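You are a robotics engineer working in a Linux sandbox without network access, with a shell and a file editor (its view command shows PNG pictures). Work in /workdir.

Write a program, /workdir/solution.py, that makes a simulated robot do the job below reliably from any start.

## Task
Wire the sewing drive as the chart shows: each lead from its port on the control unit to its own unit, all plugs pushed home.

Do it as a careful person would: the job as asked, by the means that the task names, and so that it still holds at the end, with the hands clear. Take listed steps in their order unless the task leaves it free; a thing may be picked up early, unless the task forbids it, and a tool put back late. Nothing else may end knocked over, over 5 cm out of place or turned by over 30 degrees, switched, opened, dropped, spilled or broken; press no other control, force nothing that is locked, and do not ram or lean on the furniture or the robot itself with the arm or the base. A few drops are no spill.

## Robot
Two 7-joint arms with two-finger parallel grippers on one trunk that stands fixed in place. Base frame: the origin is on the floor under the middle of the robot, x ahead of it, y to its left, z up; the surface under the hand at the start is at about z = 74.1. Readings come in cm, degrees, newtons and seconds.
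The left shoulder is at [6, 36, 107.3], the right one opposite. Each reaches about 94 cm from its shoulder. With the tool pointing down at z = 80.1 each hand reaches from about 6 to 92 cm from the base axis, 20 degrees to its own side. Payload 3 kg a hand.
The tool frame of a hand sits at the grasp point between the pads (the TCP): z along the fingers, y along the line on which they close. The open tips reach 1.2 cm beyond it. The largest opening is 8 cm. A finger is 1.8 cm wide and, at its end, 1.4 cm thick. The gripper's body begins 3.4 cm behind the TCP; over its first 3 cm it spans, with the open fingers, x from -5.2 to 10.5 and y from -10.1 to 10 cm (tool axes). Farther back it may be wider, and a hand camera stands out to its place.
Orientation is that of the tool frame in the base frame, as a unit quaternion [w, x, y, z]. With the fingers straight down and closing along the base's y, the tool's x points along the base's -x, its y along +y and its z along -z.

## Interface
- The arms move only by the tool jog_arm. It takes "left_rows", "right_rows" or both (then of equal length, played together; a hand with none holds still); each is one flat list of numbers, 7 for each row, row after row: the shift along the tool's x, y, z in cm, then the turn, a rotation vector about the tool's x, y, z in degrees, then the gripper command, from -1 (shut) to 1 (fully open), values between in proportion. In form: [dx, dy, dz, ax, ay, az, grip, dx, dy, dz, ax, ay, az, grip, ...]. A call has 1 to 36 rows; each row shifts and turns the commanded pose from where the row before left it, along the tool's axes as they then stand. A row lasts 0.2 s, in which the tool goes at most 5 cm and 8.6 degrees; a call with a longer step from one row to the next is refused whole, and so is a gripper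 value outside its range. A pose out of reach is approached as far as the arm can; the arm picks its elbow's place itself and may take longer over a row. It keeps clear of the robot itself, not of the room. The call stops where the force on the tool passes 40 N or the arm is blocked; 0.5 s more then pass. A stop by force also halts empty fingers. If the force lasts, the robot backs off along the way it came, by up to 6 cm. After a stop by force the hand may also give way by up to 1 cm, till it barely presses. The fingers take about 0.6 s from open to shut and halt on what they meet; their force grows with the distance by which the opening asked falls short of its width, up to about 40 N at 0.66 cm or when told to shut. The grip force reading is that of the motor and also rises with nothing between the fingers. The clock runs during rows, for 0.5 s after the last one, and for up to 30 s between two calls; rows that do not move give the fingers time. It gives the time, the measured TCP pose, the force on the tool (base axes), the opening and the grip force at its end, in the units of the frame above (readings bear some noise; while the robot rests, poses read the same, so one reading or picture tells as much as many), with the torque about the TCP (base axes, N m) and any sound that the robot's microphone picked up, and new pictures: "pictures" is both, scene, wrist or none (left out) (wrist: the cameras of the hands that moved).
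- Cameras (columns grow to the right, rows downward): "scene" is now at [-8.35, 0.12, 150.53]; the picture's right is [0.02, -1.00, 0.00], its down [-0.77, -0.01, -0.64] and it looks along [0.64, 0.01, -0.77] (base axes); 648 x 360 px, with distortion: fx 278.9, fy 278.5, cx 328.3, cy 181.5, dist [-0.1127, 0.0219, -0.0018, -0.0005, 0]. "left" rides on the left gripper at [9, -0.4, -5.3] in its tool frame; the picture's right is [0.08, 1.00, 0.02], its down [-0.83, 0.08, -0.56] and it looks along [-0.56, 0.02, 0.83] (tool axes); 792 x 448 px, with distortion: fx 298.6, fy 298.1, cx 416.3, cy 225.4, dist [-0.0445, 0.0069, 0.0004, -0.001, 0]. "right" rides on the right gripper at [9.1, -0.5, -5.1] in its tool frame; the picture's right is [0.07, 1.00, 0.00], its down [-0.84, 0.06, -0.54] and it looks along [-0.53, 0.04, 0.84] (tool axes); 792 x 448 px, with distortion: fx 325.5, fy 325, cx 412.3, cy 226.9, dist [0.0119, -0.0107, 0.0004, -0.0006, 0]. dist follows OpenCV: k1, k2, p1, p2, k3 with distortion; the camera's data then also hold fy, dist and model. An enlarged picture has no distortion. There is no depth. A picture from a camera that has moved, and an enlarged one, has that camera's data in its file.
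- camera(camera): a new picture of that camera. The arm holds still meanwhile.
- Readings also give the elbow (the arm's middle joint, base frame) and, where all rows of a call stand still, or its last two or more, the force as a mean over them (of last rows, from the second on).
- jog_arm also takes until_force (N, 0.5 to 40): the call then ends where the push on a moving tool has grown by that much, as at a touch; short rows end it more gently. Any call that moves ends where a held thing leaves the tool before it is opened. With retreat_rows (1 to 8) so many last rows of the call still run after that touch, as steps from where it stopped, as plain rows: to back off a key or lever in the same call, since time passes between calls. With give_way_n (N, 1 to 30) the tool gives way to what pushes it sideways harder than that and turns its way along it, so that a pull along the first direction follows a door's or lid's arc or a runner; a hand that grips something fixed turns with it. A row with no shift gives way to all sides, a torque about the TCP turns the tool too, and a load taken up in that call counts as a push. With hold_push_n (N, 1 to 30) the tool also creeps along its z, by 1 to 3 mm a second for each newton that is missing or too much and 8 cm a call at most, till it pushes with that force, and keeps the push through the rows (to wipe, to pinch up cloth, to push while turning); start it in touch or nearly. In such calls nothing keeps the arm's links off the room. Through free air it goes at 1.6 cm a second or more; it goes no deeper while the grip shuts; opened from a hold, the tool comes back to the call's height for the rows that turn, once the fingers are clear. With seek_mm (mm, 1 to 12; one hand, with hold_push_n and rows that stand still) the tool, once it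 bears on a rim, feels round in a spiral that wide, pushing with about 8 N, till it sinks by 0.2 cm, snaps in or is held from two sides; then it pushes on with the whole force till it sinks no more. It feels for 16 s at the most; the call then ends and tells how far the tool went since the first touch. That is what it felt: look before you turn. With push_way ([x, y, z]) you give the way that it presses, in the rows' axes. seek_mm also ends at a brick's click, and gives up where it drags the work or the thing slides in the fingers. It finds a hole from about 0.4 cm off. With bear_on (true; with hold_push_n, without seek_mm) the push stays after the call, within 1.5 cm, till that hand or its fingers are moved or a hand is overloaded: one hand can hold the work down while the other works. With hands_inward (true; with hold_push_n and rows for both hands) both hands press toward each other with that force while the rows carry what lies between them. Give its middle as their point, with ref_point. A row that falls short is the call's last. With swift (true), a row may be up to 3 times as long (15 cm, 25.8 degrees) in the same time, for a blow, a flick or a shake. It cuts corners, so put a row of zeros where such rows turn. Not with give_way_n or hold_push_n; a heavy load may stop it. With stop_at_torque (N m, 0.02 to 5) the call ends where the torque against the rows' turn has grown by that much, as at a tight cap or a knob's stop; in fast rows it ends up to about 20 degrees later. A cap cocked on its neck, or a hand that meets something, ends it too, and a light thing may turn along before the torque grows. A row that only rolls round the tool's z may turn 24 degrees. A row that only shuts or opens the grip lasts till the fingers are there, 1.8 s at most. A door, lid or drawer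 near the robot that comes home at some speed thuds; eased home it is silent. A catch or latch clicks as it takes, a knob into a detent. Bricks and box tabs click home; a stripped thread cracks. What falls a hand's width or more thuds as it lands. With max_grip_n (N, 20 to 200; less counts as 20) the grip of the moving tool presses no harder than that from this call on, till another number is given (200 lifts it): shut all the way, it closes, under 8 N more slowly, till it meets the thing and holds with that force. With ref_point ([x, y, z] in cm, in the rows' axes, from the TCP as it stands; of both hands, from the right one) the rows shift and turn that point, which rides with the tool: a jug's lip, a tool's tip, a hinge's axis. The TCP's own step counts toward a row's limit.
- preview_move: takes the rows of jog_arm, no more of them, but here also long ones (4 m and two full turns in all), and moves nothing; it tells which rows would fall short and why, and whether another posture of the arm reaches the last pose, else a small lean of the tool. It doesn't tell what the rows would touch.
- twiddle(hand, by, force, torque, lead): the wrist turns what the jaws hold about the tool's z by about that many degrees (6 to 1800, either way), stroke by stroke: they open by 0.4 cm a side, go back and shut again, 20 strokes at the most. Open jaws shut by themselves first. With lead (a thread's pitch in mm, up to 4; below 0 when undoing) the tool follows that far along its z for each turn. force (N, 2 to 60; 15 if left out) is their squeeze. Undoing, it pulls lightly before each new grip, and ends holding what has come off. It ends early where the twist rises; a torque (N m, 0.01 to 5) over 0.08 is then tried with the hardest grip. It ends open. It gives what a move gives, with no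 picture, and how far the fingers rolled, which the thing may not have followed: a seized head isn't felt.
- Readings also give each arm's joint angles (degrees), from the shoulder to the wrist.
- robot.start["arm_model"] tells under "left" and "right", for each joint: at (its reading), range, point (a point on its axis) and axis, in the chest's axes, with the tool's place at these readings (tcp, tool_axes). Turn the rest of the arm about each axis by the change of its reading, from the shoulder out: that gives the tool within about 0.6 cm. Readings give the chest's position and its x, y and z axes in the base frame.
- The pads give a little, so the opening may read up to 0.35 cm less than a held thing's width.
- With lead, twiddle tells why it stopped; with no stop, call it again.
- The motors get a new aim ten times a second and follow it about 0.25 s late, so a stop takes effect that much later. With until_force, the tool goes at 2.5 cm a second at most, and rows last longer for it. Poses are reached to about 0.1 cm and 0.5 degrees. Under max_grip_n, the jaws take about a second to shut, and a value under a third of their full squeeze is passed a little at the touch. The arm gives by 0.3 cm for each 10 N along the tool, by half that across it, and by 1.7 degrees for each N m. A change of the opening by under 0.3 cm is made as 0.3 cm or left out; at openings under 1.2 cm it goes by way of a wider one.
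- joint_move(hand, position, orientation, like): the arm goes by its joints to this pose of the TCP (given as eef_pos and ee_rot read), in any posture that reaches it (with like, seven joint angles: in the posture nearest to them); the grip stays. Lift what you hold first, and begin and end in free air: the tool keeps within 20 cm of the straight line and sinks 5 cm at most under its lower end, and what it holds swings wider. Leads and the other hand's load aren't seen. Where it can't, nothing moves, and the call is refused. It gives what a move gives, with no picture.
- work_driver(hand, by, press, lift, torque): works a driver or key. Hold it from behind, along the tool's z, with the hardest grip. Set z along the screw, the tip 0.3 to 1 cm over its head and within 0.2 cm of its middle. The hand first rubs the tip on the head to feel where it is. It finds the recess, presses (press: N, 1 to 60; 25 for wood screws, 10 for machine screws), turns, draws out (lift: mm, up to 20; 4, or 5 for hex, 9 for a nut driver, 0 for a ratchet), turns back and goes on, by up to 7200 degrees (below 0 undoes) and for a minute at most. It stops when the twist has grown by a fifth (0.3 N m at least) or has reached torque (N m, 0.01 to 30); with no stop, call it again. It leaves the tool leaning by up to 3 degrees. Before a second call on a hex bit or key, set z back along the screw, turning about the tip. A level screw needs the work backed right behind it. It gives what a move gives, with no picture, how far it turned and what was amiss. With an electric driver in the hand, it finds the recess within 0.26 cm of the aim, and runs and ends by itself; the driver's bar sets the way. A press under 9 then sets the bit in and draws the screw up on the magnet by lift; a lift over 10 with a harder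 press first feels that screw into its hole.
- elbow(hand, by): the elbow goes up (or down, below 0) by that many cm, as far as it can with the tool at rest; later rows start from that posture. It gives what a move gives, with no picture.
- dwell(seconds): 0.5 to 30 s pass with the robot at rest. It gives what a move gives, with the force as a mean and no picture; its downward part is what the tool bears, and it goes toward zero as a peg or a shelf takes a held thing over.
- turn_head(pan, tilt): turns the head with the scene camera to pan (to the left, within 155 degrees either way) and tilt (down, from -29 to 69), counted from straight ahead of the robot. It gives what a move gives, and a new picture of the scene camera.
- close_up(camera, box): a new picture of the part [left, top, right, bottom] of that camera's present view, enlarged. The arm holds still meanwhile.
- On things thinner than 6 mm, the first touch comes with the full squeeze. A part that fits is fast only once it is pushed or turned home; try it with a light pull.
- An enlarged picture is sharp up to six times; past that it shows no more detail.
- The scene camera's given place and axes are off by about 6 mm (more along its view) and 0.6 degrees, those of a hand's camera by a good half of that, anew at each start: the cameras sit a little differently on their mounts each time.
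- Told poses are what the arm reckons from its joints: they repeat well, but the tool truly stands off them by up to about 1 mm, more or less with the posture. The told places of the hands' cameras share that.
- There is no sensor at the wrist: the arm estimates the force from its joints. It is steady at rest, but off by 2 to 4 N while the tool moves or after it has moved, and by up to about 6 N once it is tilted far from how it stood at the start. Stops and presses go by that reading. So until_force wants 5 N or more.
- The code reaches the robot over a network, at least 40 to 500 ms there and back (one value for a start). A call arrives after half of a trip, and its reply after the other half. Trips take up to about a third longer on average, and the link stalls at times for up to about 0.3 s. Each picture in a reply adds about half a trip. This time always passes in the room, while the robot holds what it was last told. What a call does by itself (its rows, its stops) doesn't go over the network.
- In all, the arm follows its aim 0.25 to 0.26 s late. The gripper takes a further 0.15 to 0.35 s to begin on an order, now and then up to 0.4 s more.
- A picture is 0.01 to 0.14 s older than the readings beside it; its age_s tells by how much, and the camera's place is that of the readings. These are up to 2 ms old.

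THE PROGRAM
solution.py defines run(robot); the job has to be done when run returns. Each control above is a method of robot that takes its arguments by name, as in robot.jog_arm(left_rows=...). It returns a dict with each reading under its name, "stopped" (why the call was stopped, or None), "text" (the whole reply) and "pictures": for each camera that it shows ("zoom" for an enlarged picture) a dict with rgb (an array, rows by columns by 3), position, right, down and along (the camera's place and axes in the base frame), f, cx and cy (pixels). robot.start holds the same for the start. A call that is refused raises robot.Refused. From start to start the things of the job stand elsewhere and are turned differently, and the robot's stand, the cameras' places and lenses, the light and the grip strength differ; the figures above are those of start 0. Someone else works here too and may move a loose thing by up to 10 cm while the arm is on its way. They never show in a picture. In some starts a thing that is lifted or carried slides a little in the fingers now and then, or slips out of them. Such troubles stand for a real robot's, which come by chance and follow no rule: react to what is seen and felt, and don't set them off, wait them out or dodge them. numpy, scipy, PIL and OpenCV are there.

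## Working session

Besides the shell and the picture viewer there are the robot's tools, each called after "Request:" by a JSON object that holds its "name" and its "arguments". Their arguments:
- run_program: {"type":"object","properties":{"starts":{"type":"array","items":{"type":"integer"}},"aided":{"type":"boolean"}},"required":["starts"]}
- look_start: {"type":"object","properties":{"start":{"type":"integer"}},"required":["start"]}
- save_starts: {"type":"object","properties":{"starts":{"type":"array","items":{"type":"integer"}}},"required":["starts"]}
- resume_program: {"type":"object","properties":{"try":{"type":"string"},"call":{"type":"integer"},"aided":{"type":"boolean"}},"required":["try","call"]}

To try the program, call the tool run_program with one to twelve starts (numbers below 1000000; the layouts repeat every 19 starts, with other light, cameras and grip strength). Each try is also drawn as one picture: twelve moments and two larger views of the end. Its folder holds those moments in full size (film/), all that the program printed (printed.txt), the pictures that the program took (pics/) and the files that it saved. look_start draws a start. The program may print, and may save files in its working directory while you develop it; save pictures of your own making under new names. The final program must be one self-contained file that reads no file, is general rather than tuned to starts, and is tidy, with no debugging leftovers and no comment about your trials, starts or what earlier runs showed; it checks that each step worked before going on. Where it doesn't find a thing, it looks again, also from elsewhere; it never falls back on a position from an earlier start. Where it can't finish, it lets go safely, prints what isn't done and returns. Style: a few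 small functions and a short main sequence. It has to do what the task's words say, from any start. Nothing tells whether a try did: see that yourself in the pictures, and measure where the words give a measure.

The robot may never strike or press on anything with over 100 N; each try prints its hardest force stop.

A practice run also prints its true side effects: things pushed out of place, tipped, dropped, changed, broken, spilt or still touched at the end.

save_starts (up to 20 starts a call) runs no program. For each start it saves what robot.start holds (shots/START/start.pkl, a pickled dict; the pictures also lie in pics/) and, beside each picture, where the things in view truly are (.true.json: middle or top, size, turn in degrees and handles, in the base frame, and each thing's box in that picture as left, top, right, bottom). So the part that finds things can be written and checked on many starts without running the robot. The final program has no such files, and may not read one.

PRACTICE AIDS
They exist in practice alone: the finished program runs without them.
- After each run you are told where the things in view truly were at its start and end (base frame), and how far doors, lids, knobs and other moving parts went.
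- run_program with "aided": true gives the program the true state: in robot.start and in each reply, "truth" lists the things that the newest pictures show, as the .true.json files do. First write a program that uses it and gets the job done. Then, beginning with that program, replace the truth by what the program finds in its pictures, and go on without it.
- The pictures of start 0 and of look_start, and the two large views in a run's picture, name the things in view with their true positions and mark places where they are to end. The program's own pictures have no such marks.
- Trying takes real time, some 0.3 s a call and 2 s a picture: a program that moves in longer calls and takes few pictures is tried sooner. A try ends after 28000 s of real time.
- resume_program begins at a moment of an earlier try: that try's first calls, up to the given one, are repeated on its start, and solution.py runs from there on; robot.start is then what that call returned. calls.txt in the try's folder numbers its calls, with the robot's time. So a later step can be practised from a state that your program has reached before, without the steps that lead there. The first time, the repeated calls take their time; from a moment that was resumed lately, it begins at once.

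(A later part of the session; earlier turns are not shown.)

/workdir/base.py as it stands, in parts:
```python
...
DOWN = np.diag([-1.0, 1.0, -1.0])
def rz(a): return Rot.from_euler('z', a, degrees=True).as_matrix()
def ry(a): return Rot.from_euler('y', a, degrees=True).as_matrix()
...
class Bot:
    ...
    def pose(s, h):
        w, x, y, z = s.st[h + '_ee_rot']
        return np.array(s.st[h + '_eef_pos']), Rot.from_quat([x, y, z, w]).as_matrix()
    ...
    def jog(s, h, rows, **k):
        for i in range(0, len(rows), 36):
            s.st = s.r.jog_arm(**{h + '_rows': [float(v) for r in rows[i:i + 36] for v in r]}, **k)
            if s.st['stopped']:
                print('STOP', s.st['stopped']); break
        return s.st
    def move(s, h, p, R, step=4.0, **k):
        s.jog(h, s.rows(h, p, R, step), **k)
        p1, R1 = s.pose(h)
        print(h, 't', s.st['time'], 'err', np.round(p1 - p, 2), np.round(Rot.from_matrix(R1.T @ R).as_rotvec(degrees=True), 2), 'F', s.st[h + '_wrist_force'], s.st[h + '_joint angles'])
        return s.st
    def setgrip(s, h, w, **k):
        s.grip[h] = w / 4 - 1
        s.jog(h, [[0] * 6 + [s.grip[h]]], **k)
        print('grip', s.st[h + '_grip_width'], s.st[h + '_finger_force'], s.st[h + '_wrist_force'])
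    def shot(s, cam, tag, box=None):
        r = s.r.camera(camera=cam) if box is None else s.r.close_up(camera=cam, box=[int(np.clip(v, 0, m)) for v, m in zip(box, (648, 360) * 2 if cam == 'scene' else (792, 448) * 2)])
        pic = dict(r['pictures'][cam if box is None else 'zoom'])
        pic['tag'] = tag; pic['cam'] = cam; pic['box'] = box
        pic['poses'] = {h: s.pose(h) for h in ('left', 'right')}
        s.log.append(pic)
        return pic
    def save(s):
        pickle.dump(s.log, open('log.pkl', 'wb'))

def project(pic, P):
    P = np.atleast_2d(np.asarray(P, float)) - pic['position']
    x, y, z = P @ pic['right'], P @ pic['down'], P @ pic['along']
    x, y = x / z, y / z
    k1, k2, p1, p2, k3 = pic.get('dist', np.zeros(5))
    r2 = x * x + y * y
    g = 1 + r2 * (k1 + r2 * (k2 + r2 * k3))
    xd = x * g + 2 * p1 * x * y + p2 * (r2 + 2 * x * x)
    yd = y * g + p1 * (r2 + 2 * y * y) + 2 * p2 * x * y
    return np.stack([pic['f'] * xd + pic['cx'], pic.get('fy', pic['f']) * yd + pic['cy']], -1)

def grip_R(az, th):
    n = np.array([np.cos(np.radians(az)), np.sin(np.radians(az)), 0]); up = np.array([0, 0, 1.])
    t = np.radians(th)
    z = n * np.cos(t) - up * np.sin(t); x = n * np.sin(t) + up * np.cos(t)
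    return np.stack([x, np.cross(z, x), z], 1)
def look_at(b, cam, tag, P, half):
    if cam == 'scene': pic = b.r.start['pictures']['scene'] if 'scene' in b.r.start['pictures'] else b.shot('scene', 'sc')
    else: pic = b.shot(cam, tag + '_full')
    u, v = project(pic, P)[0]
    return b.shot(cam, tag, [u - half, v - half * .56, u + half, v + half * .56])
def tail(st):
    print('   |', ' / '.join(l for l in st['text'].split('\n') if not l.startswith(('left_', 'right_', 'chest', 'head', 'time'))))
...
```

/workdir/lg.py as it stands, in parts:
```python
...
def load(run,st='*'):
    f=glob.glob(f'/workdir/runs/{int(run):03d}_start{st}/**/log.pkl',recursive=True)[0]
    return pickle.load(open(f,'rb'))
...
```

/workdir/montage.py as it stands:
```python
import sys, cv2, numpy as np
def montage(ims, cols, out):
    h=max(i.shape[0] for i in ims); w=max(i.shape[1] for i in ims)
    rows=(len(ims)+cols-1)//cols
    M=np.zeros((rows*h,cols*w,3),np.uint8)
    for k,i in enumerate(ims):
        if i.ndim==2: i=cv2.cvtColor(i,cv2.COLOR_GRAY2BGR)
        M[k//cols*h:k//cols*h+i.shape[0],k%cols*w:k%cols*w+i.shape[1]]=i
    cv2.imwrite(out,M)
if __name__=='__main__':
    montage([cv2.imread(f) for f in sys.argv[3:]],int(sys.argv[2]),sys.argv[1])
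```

View /workdir/v/a.png

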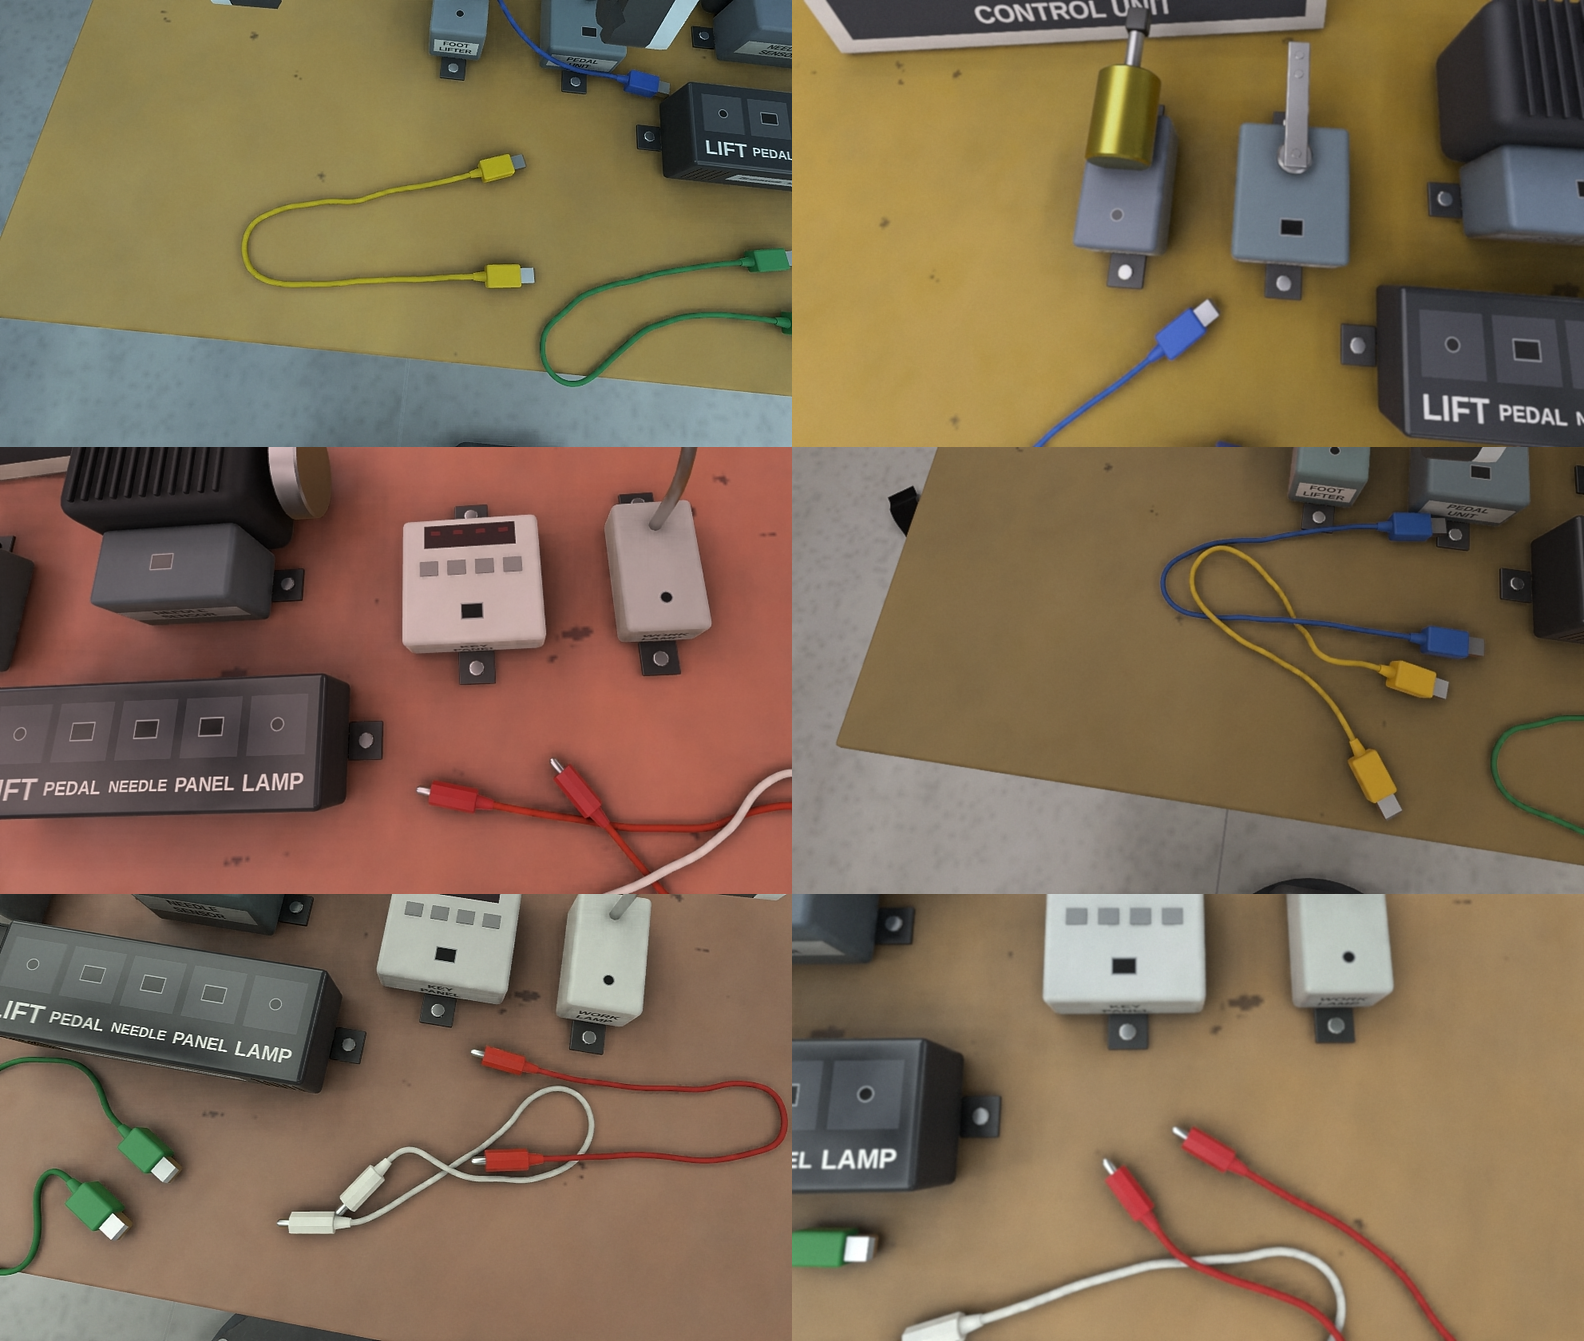

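View /workdir/v/b.png

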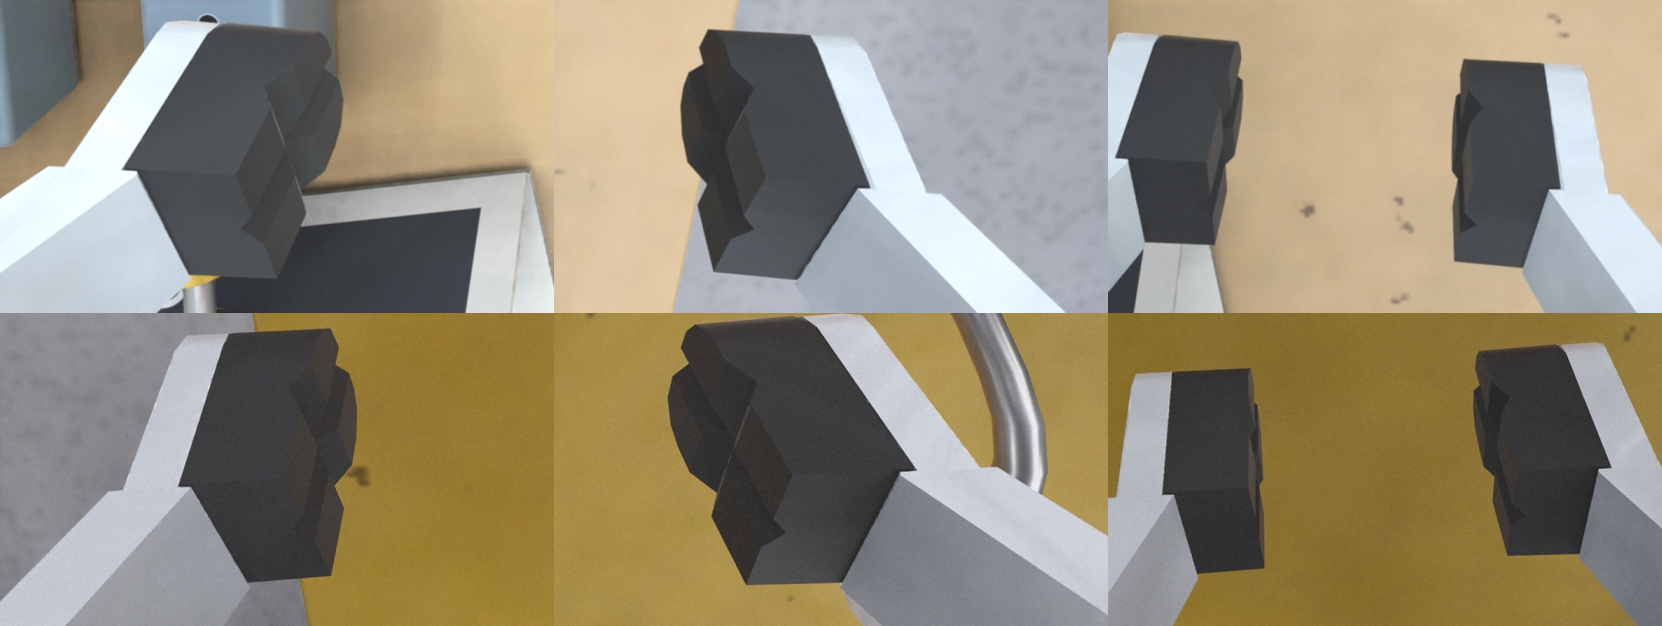

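```bash
cd /workdir; python3 - <<'E'
from lg import *
from scipy.optimize import least_squares
np.set_printoptions(precision=3,suppress=True)
def go(st,h,obs):
    D={p['tag']:p for p in load(5,st)}
    def res(x):
        t=x[:3];a,b,c,e=x[3:]
        out=[]
        for tag,s,k,uv in obs:
            p=dict(D[h+tag]);w=p.get('w',8.0)/2;P,R=p['poses'][h]
            p['position']=p['position']+R@t
            q={'C':(a,w+b),'fo':(-a,w+c),'fi':(-a,w+e),'ni':(a,w+e),'se':(a,w+c)}[k]
            out+=list(project(p,P+R@[q[0],s*q[1],-.55])[0]-(np.array(uv)+.5)/.7+.5)
        return out
    r=least_squares(res,[0,0,0,.87,.95,.8,0]);print(r.x,np.abs(r.fun).max(),D[h+'_f3z']['w'])
go(0,'left',[('_f8z-1',-1,'C',(122,169)),('_f8z-1',-1,'fo',(189,273)),('_f8z-1',-1,'fi',(276,277)),('_f8z-1',-1,'ni',(237,176)),('_f8z-1',-1,'se',(137,171)),
('_f8z1',1,'C',(315,188)),('_f8z1',1,'fo',(242,279)),('_f8z1',1,'fi',(160,271)),('_f8z1',1,'se',(302,188)),
('_f3z',-1,'C',(8,158)),('_f3z',-1,'fo',(37,242)),('_f3z',-1,'fi',(106,244)),('_f3z',-1,'ni',(98,162)),('_f3z',1,'C',(452,189)),('_f3z',1,'fo',(414,266)),('_f3z',1,'fi',(348,260))])
go(17,'right',[('_f8z-1',-1,'C',(179,173)),('_f8z-1',-1,'fo',(249,268)),('_f8z-1',-1,'fi',(331,262)),('_f8z-1',-1,'se',(191,174)),
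('_f8z1',1,'C',(361,157)),('_f8z1',1,'fo',(288,270)),('_f8z1',1,'fi',(193,271)),('_f8z1',1,'se',(347,159)),
('_f3z',-1,'C',(55,181)),('_f3z',-1,'fo',(87,260)),('_f3z',-1,'fi',(156,255)),('_f3z',1,'C',(502,154)),('_f3z',1,'fo',(471,240)),('_f3z',1,'fi',(400,242))])
# zoom vs full pixel convention
for st in (0,6,13,17):
  D={p['tag']:p for p in load(5,st)}
  for h in ('left','right'):
    z,f=D[h+'_f3z'],D[h+'_f3']
    U,V=np.meshgrid(np.arange(792.),np.arange(447.))
    d=((U-z['cx'])/z['f'])[...,None]*z['right']+((V-z['cy'])/z['f'])[...,None]*z['down']+z['along']
    f=dict(f); 
    for k in ('right','down','along'): f[k]=z[k]
    uv=project(f,(f['position']+d*10).reshape(-1,3)).reshape(447,792,2).astype(np.float32)
    a=cv2.remap(f['rgb'].mean(2).astype(np.float32),uv[...,0],uv[...,1],cv2.INTER_CUBIC);b=cv2.GaussianBlur(z['rgb'].mean(2).astype(np.float32)[:447],(0,0),3)
    _,W=cv2.findTransformECC(b,a,np.eye(2,3,dtype=np.float32),cv2.MOTION_AFFINE)
    P,R=z['poses'][h]
    print(st,h,'shift',W@[396,223,1]-[396,223],W[0,0],W[1,1],'zoom',round(z['f']/f['f'],2),'f',f['f'],'mount',R.T@(z['position']-P),R.T@z['along'],R.T@D[h+'_f3']['along'])
E
cat >> base.py <<'E'
def truth(b, colour, cam='scene'):
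    r = b.r.camera(camera=cam)
    T = [(t['centre'], t['yaw'], t['tilt']) for t in r['truth'] if t['name'] == colour + ' plug']
    print('  truth', r.get('time'), T)
    return T
E
cat > e1.py <<'E'
def run(robot):
    b = Bot(robot)
    R = grip_R(-98, 90)
    n = rz(-98)[:, 0]
    p = np.array([52.3, 18.1, 74.1 + 1.35]) + 1.1 * n
    b.move('left', p + [0, 0, 12], R)
    b.setgrip('left', 2.6)
    b.move('left', p + [0, 0, 3], R)
    b.move('left', p, R, step=1)
    b.setgrip('left', 0)
    b.move('right', [40, -12, 92], rz(70) @ ry(-35) @ DOWN)
    for z, th in ((90, 90), (103, 120), (115, 150), (124, 160)):
        b.move('left', [50, 16, z], grip_R(-98, th), step=2)
        look_at(b, 'scene', f'lift{z}', [50, 16, 92], 170)
        truth(b, 'yellow')
    b.shot('right', 'r1')
    b.move('left', [50, 0, 128], grip_R(-98, 160), step=2)
    for i in range(14):
        truth(b, 'yellow')
        robot.dwell(seconds=0.5)
    P = min(truth(b, 'yellow'), key=lambda t: t[0][2])[0]
    look_at(b, 'right', 'r2', P, 100)
    look_at(b, 'scene', 'hang', [50, 0, 100], 200)
    b.save()
E
cat base.py e1.py > solution.py
```

```text
[-0.062  0.521 -0.056  0.849  0.923  0.799 -0.018] 8.113773888316814 2.82
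[ 0.168  0.179 -0.367  0.877  0.979  0.868  0.036] 9.165440316315895 2.82
0 left shift [-1.291 -1.192] 0.9984516 0.99541724 zoom 3.84 f 298.6 mount [ 9.136 -0.386 -5.103] [-0.555  0.023  0.832] [-0.555  0.023  0.832]
0 right shift [-1.264 -5.198] 0.9978801 0.9585971 zoom 3.97 f 325.5 mount [ 9.124 -0.652 -4.995] [-0.533  0.036  0.845] [-0.533  0.036  0.845]
6 left shift [ -2.36  -10.589] 0.99754244 0.94117075 zoom 3.91 f 332.5 mount [ 8.642  0.173 -4.757] [-0.515  0.049  0.856] [-0.515  0.049  0.856]
6 right shift [-1.05  -0.839] 0.9988495 1.0001439 zoom 3.96 f 317.4 mount [ 8.963 -0.205 -4.81 ] [-0.539  0.056  0.84 ] [-0.539  0.056  0.84 ]
13 left shift [-1.407 -1.469] 0.9981891 0.9983813 zoom 3.95 f 311.0 mount [ 8.743  0.176 -4.488] [-0.62   0.003  0.785] [-0.62   0.003  0.785]
13 right shift [-1.673 -1.32 ] 0.99901056 0.9971046 zoom 3.97 f 356.9 mount [ 9.148 -0.23  -4.607] [-0.622  0.056  0.781] [-0.622  0.056  0.781]
17 left shift [-1.18  -1.506] 0.99761885 0.9994981 zoom 3.96 f 317.8 mount [ 9.466 -0.32  -4.883] [-0.599  0.021  0.8  ] [-0.599  0.021  0.8  ]
17 right shift [-1.455 -1.258] 0.99871606 0.9978381 zoom 3.99 f 290.8 mount [ 9.207 -0.696 -5.062] [-0.55  -0.067  0.832] [-0.55  -0.067  0.832]
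```

Request:
{"name": "run_program", "arguments": {"starts": [0], "aided": true}}

```text
start 0: the program ran to its end; ended at 43 s after 52 calls; force stops 0; side effects: drive yellow lead b is still touched; picture: runs/006_start0/film.png
truly, at the start (base frame, cm): red lead middle [61.5, -37.4, 74.4]; red plug middle [59.1, -26.1, 74.8], turned 21.0 degrees; red plug middle [67.7, -26.3, 74.8], turned -31.0 degrees; green lead middle [52.0, 8.7, 74.4]; green plug middle [52.1, -1.3, 74.8], turned 2.0 degrees; green plug middle [55.4, -2.3, 74.8], turned 7.0 degrees; yellow lead middle [51.7, 30.4, 74.5]; yellow plug middle [48.1, 19.1, 74.8], turned 2.0 degrees; yellow plug middle [52.3, 18.1, 74.8], turned -8.0 degrees; blue lead middle [58.7, 27.2, 74.6]; blue plug middle [59.5, 17.5, 74.8], turned -14.0 degrees; blue plug middle [60.2, 14.5, 74.8], turned -14.0 degrees; white lead middle [45.7, -33.0, 74.4]; white plug middle [45.7, -22.3, 74.8], turned -24.0 degrees; white plug middle [48.8, -20.7, 74.8], turned -6.0 degrees; wiring chart middle [92.4, 19.0, 87.2], turned -78.0 degrees
truly, at the end (base frame, cm): red plug middle [67.7, -26.3, 74.8], turned -31.0 degrees; green lead middle [52.0, 8.7, 74.4]; green plug middle [52.1, -1.3, 74.8], turned 2.0 degrees; green plug middle [55.4, -2.3, 74.8], turned 8.0 degrees; yellow lead middle [51.4, 12.1, 114.5]; yellow plug middle [50.0, 12.8, 93.3], turned -172.0 degrees; yellow plug middle [50.1, 7.1, 127.2], turned -8.0 degrees; blue lead middle [53.7, 24.9, 76.2]; blue plug middle [58.7, 16.1, 75.0], turned -59.0 degrees; blue plug middle [62.1, 15.3, 75.3], turned -53.0 degrees; white lead middle [45.7, -33.0, 74.4]; white plug middle [45.7, -22.3, 74.8], turned -24.0 degrees
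 5.1 err [ 0.07 -0.01  0.05] [-0.01 -0.16 -0.03] F [-2.7, 2.0, -0.6] [19.6, 24.5, 2.3, 136.1, -2.5, 19.4, 106.1]
left t 6.5 err [-0.08  0.07  0.  ] [ 0.1   0.24 -0.03] F [1.5, 1.4, -1.6] [22.9, 29.2, -0.5, 134.9, -0.1, 16.0, 104.6]
grip 1.66 39.6 [1.4, 1.4, -1.8]
right t 10.3 err [-0.08 -0.02  0.01] [-0.5   0.17  0.  ] F [0.9, -2.4, -0.1] [56.5, -9.7, -17.9, 158.2, 89.3, 14.4, -117.1]
left t 12.5 err [-0.01 -0.03 -0.05] [ 0.1   0.24 -0.03] F [-2.4, 1.4, -4.1] [25.3, 5.6, -0.8, 140.5, -0.3, 34.1, 106.8]
  truth None [([45.9, 16.2, 75.2], -7.0, 90), ([50.1, 17.1, 89.3], -9.0, 90)]
left t 17.0 err [0.02 0.05 0.15] [-0.12 -0.16  0.06] F [-3.3, 0.7, -2.6] [119.0, 53.3, -97.0, 126.3, 24.8, 69.9, 87.2]
  truth None [([45.0, 16.0, 75.4], -120.0, 72), ([50.2, 17.3, 103.1], -9.0, 61)]
left t 19.7 err [-0.06  0.05 -0.08] [-0.18  0.01 -0.04] F [-1.9, 0.3, 0.5] [120.4, 47.1, -95.7, 114.0, -12.3, 84.4, 101.0]
  truth None [([52.1, 25.5, 81.8], -176.0, 1), ([50.1, 17.1, 115.5], -9.0, 31)]
left t 21.6 err [-0.04 -0.05  0.01] [ 0.46 -0.26  0.17] F [-0.2, 0.9, -1.4] [118.4, 50.5, -99.1, 105.5, -19.9, 91.9, 93.9]
  truth None [([49.5, 22.2, 91.2], -170.0, 5), ([50.1, 17.0, 124.8], -8.0, 21)]
left t 25.1 err [-0.05  6.08 -1.62] [ 0.09  0.01 -0.09] F [-1.6, 2.2, -1.1] [93.7, 27.8, -54.0, 79.9, -41.1, 117.4, 109.0]
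  truth None [([50.1, 17.6, 94.0], -176.0, 8), ([50.1, 7.1, 127.2], -8.0, 21)]
  truth None [([50.0, 14.8, 93.5], -173.0, 3), ([50.1, 7.1, 127.2], -8.0, 21)]
  truth None [([50.0, 13.5, 93.4], -172.0, 3), ([50.1, 7.1, 127.2], -8.0, 21)]
  truth None [([50.0, 12.9, 93.3], -172.0, 3), ([50.1, 7.1, 127.2], -8.0, 21)]
  truth None [([50.0, 12.8, 93.3], -172.0, 3), ([50.1, 7.1, 127.2], -8.0, 21)]
  truth None [([50.0, 12.8, 93.3], -172.0, 3), ([50.1, 7.1, 127.2], -8.0, 21)]
  truth None [([50.0, 12.8, 93.3], -172.0, 3), ([50.1, 7.1, 127.2], -8.0, 21)]
  truth None [([50.0, 12.8, 93.3], -172.0, 3), ([50.1, 7.1, 127.2], -8.0, 21)]
  truth None [([50.0, 12.8, 93.3], -172.0, 3), ([50.1, 7.1, 127.2], -8.0, 21)]
  truth None [([50.0, 12.8, 93.3], -172.0, 3), ([50.1, 7.1, 127.2], -8.0, 21)]
  truth None [([50.0, 12.8, 93.3], -172.0, 3), ([50.1, 7.1, 127.2], -8.0, 21)]
  truth None [([50.0, 12.8, 93.3], -172.0, 3), ([50.1, 7.1, 127.2], -8.0, 21)]
  truth None [([50.0, 12.8, 93.3], -172.0, 3), ([50.1, 7.1, 127.2], -8.0, 21)]
  truth None [([50.0, 12.8, 93.3], -172.0, 3), ([50.1, 7.1, 127.2], -8.0, 21)]
  truth None [([50.0, 12.8, 93.3], -172.0, 3), ([50.1, 7.1, 127.2], -8.0, 21)]
```

```bash
cd /workdir; python3 lg.py 6 2 lift90 lift103 lift115 hang r2_full r2
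```

```text
['lift90', 'lift103', 'lift115', 'lift124', 'r1', 'r2_full', 'r2', 'hang']
```

View /workdir/v/a.png

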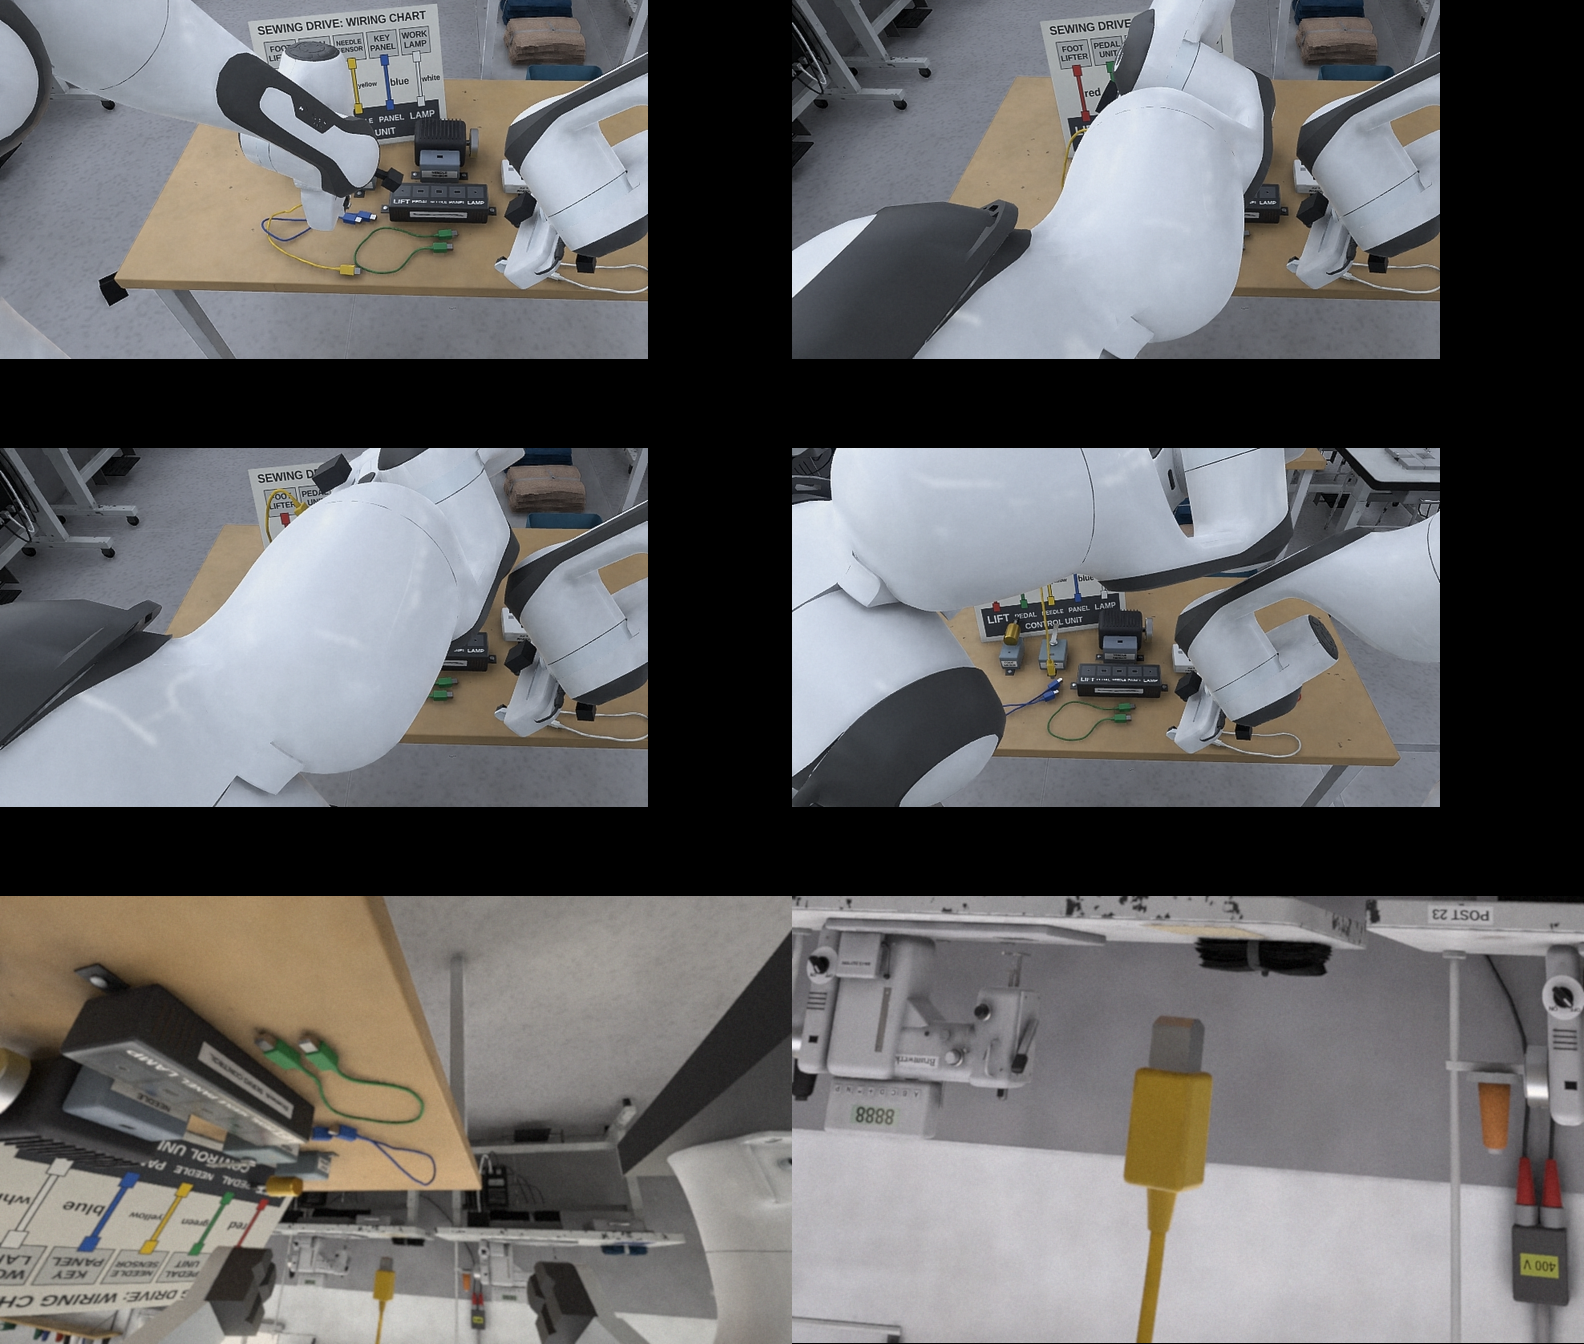

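```bash
cd /workdir; sed -i "s/+ pic\['cx'\], pic.get('fy', pic\['f'\]) \* yd + pic\['cy'\]\]/+ pic['cx'] - .5, pic.get('fy', pic['f']) * yd + pic['cy'] - .5]/" base.py
sed -i "s/^        print(h, 't', s.st/        if not getattr(s, 'quiet', 0): print(h, 't', s.st/; s/print('STOP', s.st\['stopped'\])/print('STOP', s.st['stopped'][:70])/" base.py
cat > e1.py <<'E'
def run(robot):
    b = Bot(robot); b.quiet = 1
    th = 43
    R = grip_R(-88, th)
    n = rz(-88)[:, 0]
    p = np.array([48.1, 19.1, 74.1 + 1.35]) - 0.55 * n
    b.move('left', p + [0, 0, 12], R)
    b.setgrip('left', 2.4)
    b.move('left', p + [0, 0, 3], R)
    b.move('left', p, R, step=1); print(b.st['left_wrist_force'])
    b.setgrip('left', 0)
    b.move('left', p + [0, 0, 14], R)
    R2 = rz(-1) @ ry(-th) @ DOWN
    port = np.array([63.55, -0.88, 78.87])
    top = port + [-0.65, 0, 3.0]
    b.move('left', top + [0, 0, 8], R2)
    for dx, dy, a in ((0, .3, 0), (0, .2, 0), (0, -.3, 0), (0, -.2, 0), (0, .1, 0), (0, -.1, 0), (.4, 0, 0), (-.4, 0, 0), (.25, 0, 0), (-.25, 0, 0), (0, 0, 7), (0, 0, 0)):
        Ra = rz(a) @ R2
        q = top + [dx, dy, 0]
        b.move('left', q + [0, 0, .4], Ra, step=1)
        b.move('left', q + [0, 0, .3], Ra, step=1)
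        p0 = b.pose('left')[0]; f0 = np.array(b.st['left_wrist_force'])
        b.jog('left', [[*(Ra.T @ [0, 0, -.2]), 0, 0, 0, -1]] * 3)
        print((dx, dy, a), 'from', np.round(p0 - top, 2), 'to', np.round(b.pose('left')[0] - top, 2), 'dF', np.round(b.st['left_wrist_force'] - f0, 1))
        if (dx, dy, a) != (0, 0, 0): b.jog('left', [[*(Ra.T @ [0, 0, .4]), 0, 0, 0, -1]] * 2)
    for i in range(9):
        b.jog('left', [[*(Ra.T @ [0, 0, -.2]), 0, 0, 0, -1]])
        print(np.round(b.pose('left')[0] - top, 2), b.st['left_wrist_force'], b.st['left_torque'], [(k, v) for k, v in b.st.items() if 'sound' in k or 'hear' in k])
        if b.st['left_wrist_force'][2] > 30: break
    look_at(b, 'left', 'front2', port + [0, 0, 1], 100)
    truth(b, 'yellow', 'left')
    b.setgrip('left', 2.4); tail(b.st)
    truth(b, 'yellow', 'left')
    b.move('left', b.pose('left')[0] + [-3, 0, 3], R2)
    look_at(b, 'left', 'front3', port + [0, 0, 1], 100)
    b.move('left', [56, 20, 95], DOWN)
    for t, R in ((25, grip_R(0, 25)), (-50, ry(-50) @ DOWN)):
        b.move('right', [55, -52, 95], rz(90) @ DOWN)
        b.move('right', [68, -52, 85], R)
        b.move('right', [68, -52, 75], R, until_force=9, step=.5)
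        print(t, b.pose('right')[0], b.st['right_wrist_force'], b.st['right_torque'], b.st['right_joint angles'])
        b.move('right', [68, -52, 85], R)
    look_at(b, 'scene', 'end', [60, 5, 80], 130)
    b.save()
E
cat base.py e1.py > solution.py
```

```text
(no output)
```

Request:
{"name": "run_program", "arguments": {"starts": [0], "aided": true}}

```text
start 0: the program ran to its end; ended at 96 s after 81 calls; force stops 0; side effects: none; picture: runs/007_start0/film.png
truly, at the start (base frame, cm): red lead middle [61.5, -37.4, 74.4]; red plug middle [59.1, -26.1, 74.8], turned 21.0 degrees; red plug middle [67.7, -26.3, 74.8], turned -31.0 degrees; green lead middle [52.0, 8.7, 74.4]; green plug middle [52.1, -1.3, 74.8], turned 2.0 degrees; green plug middle [55.4, -2.3, 74.8], turned 7.0 degrees; yellow lead middle [51.7, 30.4, 74.5]; yellow plug middle [48.1, 19.1, 74.8], turned 2.0 degrees; yellow plug middle [52.3, 18.1, 74.8], turned -8.0 degrees; blue lead middle [58.7, 27.2, 74.6]; blue plug middle [59.5, 17.5, 74.8], turned -14.0 degrees; blue plug middle [60.2, 14.5, 74.8], turned -14.0 degrees; white lead middle [45.7, -33.0, 74.4]; white plug middle [45.7, -22.3, 74.8], turned -24.0 degrees; white plug middle [48.8, -20.7, 74.8], turned -6.0 degrees; wiring chart middle [92.4, 19.0, 87.2], turned -78.0 degrees
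truly, at the end (base frame, cm): red lead middle [61.5, -37.4, 74.4]; red plug middle [59.1, -26.1, 74.8], turned 21.0 degrees; red plug middle [67.7, -26.3, 74.8], turned -31.0 degrees; green lead middle [52.0, 8.7, 74.4]; green plug middle [52.1, -1.3, 74.8], turned 2.0 degrees; green plug middle [55.4, -2.3, 74.8], turned 8.0 degrees; yellow lead middle [67.8, 8.3, 80.9]; yellow plug middle [63.6, -0.9, 80.2], turned -91.0 degrees; yellow plug middle [56.8, 16.2, 75.3], turned -37.0 degrees; blue lead middle [70.3, 13.9, 78.0]; blue plug middle [59.7, 14.8, 75.2], turned 110.0 degrees; blue plug middle [60.8, 12.6, 75.2], turned 127.0 degrees; white lead middle [45.7, -33.0, 74.4]; white plug middle [45.7, -22.3, 74.8], turned -24.0 degrees; white plug middle [48.8, -20.7, 74.8], turned -6.0 degrees; wiring chart middle [92.4, 19.0, 87.2], turned -78.0 degrees
grip 2.42 0.1 [0.8, 1.4, -1.7]
[-1.4, 1.4, 3.8]
grip 1.66 39.6 [0.7, 0.9, 1.0]
(0, 0.3, 0) from [0.01 0.27 0.31] to [0.02 0.3  0.18] dF [-1.8  1.3 11.6]
(0, 0.2, 0) from [0.05 0.12 0.26] to [0.01 0.12 0.18] dF [-2.4  2.4 11.2]
(0, -0.3, 0) from [ 0.04 -0.37  0.3 ] to [-0.01 -0.33  0.16] dF [-3.6  1.9 10. ]
(0, -0.2, 0) from [ 0.   -0.25  0.27] to [-0.01 -0.23  0.15] dF [-1.9  3.1 10.6]
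(0, 0.1, 0) from [0.02 0.11 0.33] to [-0.05  0.02 -0.16] dF [ 1.7 -2.3  3.1]
(0, -0.1, 0) from [ 0.01 -0.05  0.27] to [-0.04 -0.02 -0.17] dF [-0.9  0.1  5. ]
(0.4, 0, 0) from [0.4  0.05 0.29] to [0.4  0.06 0.17] dF [-2.2  1.9 11. ]
(-0.4, 0, 0) from [-0.48 -0.08  0.27] to [-0.48 -0.08  0.17] dF [-1.3  1.8 11.1]
(0.25, 0, 0) from [ 0.24 -0.08  0.29] to [ 0.19 -0.09  0.1 ] dF [-0.7  2.2 10.1]
(-0.25, 0, 0) from [-0.26  0.02  0.25] to [-0.17  0.02 -0.19] dF [ 1.6 -1.5  4.9]
(0, 0, 7) from [ 0.06 -0.01  0.3 ] to [-0.01 -0.08  0.05] dF [-0.6 -0.6  8.4]
(0, 0, 0) from [0.04 0.   0.3 ] to [-0.01 -0.05 -0.13] dF [-1.4  1.9  4.4]
[-0.03 -0.03 -0.3 ] [-1.3, 4.0, 4.2] [-0.21, -0.13, -0.01] []
[-0.04 -0.05 -0.43] [-1.6, 4.0, 4.7] [-0.22, -0.15, -0.03] []
[-0.04 -0.02 -0.49] [-4.1, 5.2, 8.0] [-0.2, -0.09, -0.05] []
[-0.04 -0.02 -0.53] [-5.3, 5.4, 11.0] [-0.18, -0.1, -0.04] []
[-0.04 -0.02 -0.63] [-6.3, 6.4, 14.1] [-0.16, -0.14, -0.04] []
[-0.04 -0.02 -0.63] [-6.8, 7.0, 17.9] [-0.12, -0.14, -0.04] []
[-0.07 -0.04 -0.76] [-4.4, 6.8, 16.3] [-0.22, -0.31, -0.15] []
[-0.06 -0.05 -1.07] [-7.3, 7.7, 17.9] [-0.13, -0.24, -0.13] [('heard', 'snap')]
[-0.06 -0.06 -1.08] [-8.0, 8.0, 22.3] [-0.04, -0.28, -0.13] []
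  truth None [([63.6, -0.9, 80.2], -91.0, 2), ([56.8, 16.2, 75.3], -37.0, 73)]
grip 2.37 0.0 [-0.9, 2.8, -1.3]
   | left joints allow a turn about the tool's z of: [330.0, -130.0]
  truth None [([63.6, -0.9, 80.2], -91.0, 2), ([56.8, 16.2, 75.3], -37.0, 73)]
25 [ 68.05 -52.08  82.9 ] [-1.8, -2.5, 2.0] [0.01, 0.19, -0.11] [-95.5, 99.0, 70.6, 115.3, -164.1, 25.2, -114.9]
STOP stopped in row 16 (right hand): the force on the tool changed by as mu
-50 [ 67.97 -52.01  78.14] [-0.3, -0.6, 3.1] [0.0, 0.25, -0.09] [-86.8, 86.1, 64.1, 111.9, -144.3, 26.0, 62.1]
```

```bash
cd /workdir; head -12 runs/007_start0/printed.txt; python3 lg.py 7 2 front2 front3
```

```text
grip 2.42 0.1 [0.8, 1.4, -1.7]
[-1.4, 1.4, 3.8]
grip 1.66 39.6 [0.7, 0.9, 1.0]
(0, 0.3, 0) from [0.01 0.27 0.31] to [0.02 0.3  0.18] dF [-1.8  1.3 11.6]
(0, 0.2, 0) from [0.05 0.12 0.26] to [0.01 0.12 0.18] dF [-2.4  2.4 11.2]
(0, -0.3, 0) from [ 0.04 -0.37  0.3 ] to [-0.01 -0.33  0.16] dF [-3.6  1.9 10. ]
(0, -0.2, 0) from [ 0.   -0.25  0.27] to [-0.01 -0.23  0.15] dF [-1.9  3.1 10.6]
(0, 0.1, 0) from [0.02 0.11 0.33] to [-0.05  0.02 -0.16] dF [ 1.7 -2.3  3.1]
(0, -0.1, 0) from [ 0.01 -0.05  0.27] to [-0.04 -0.02 -0.17] dF [-0.9  0.1  5. ]
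(0.4, 0, 0) from [0.4  0.05 0.29] to [0.4  0.06 0.17] dF [-2.2  1.9 11. ]
(-0.4, 0, 0) from [-0.48 -0.08  0.27] to [-0.48 -0.08  0.17] dF [-1.3  1.8 11.1]
(0.25, 0, 0) from [ 0.24 -0.08  0.29] to [ 0.19 -0.09  0.1 ] dF [-0.7  2.2 10.1]
['front2_full', 'front2', 'front3_full', 'front3', 'end']
```

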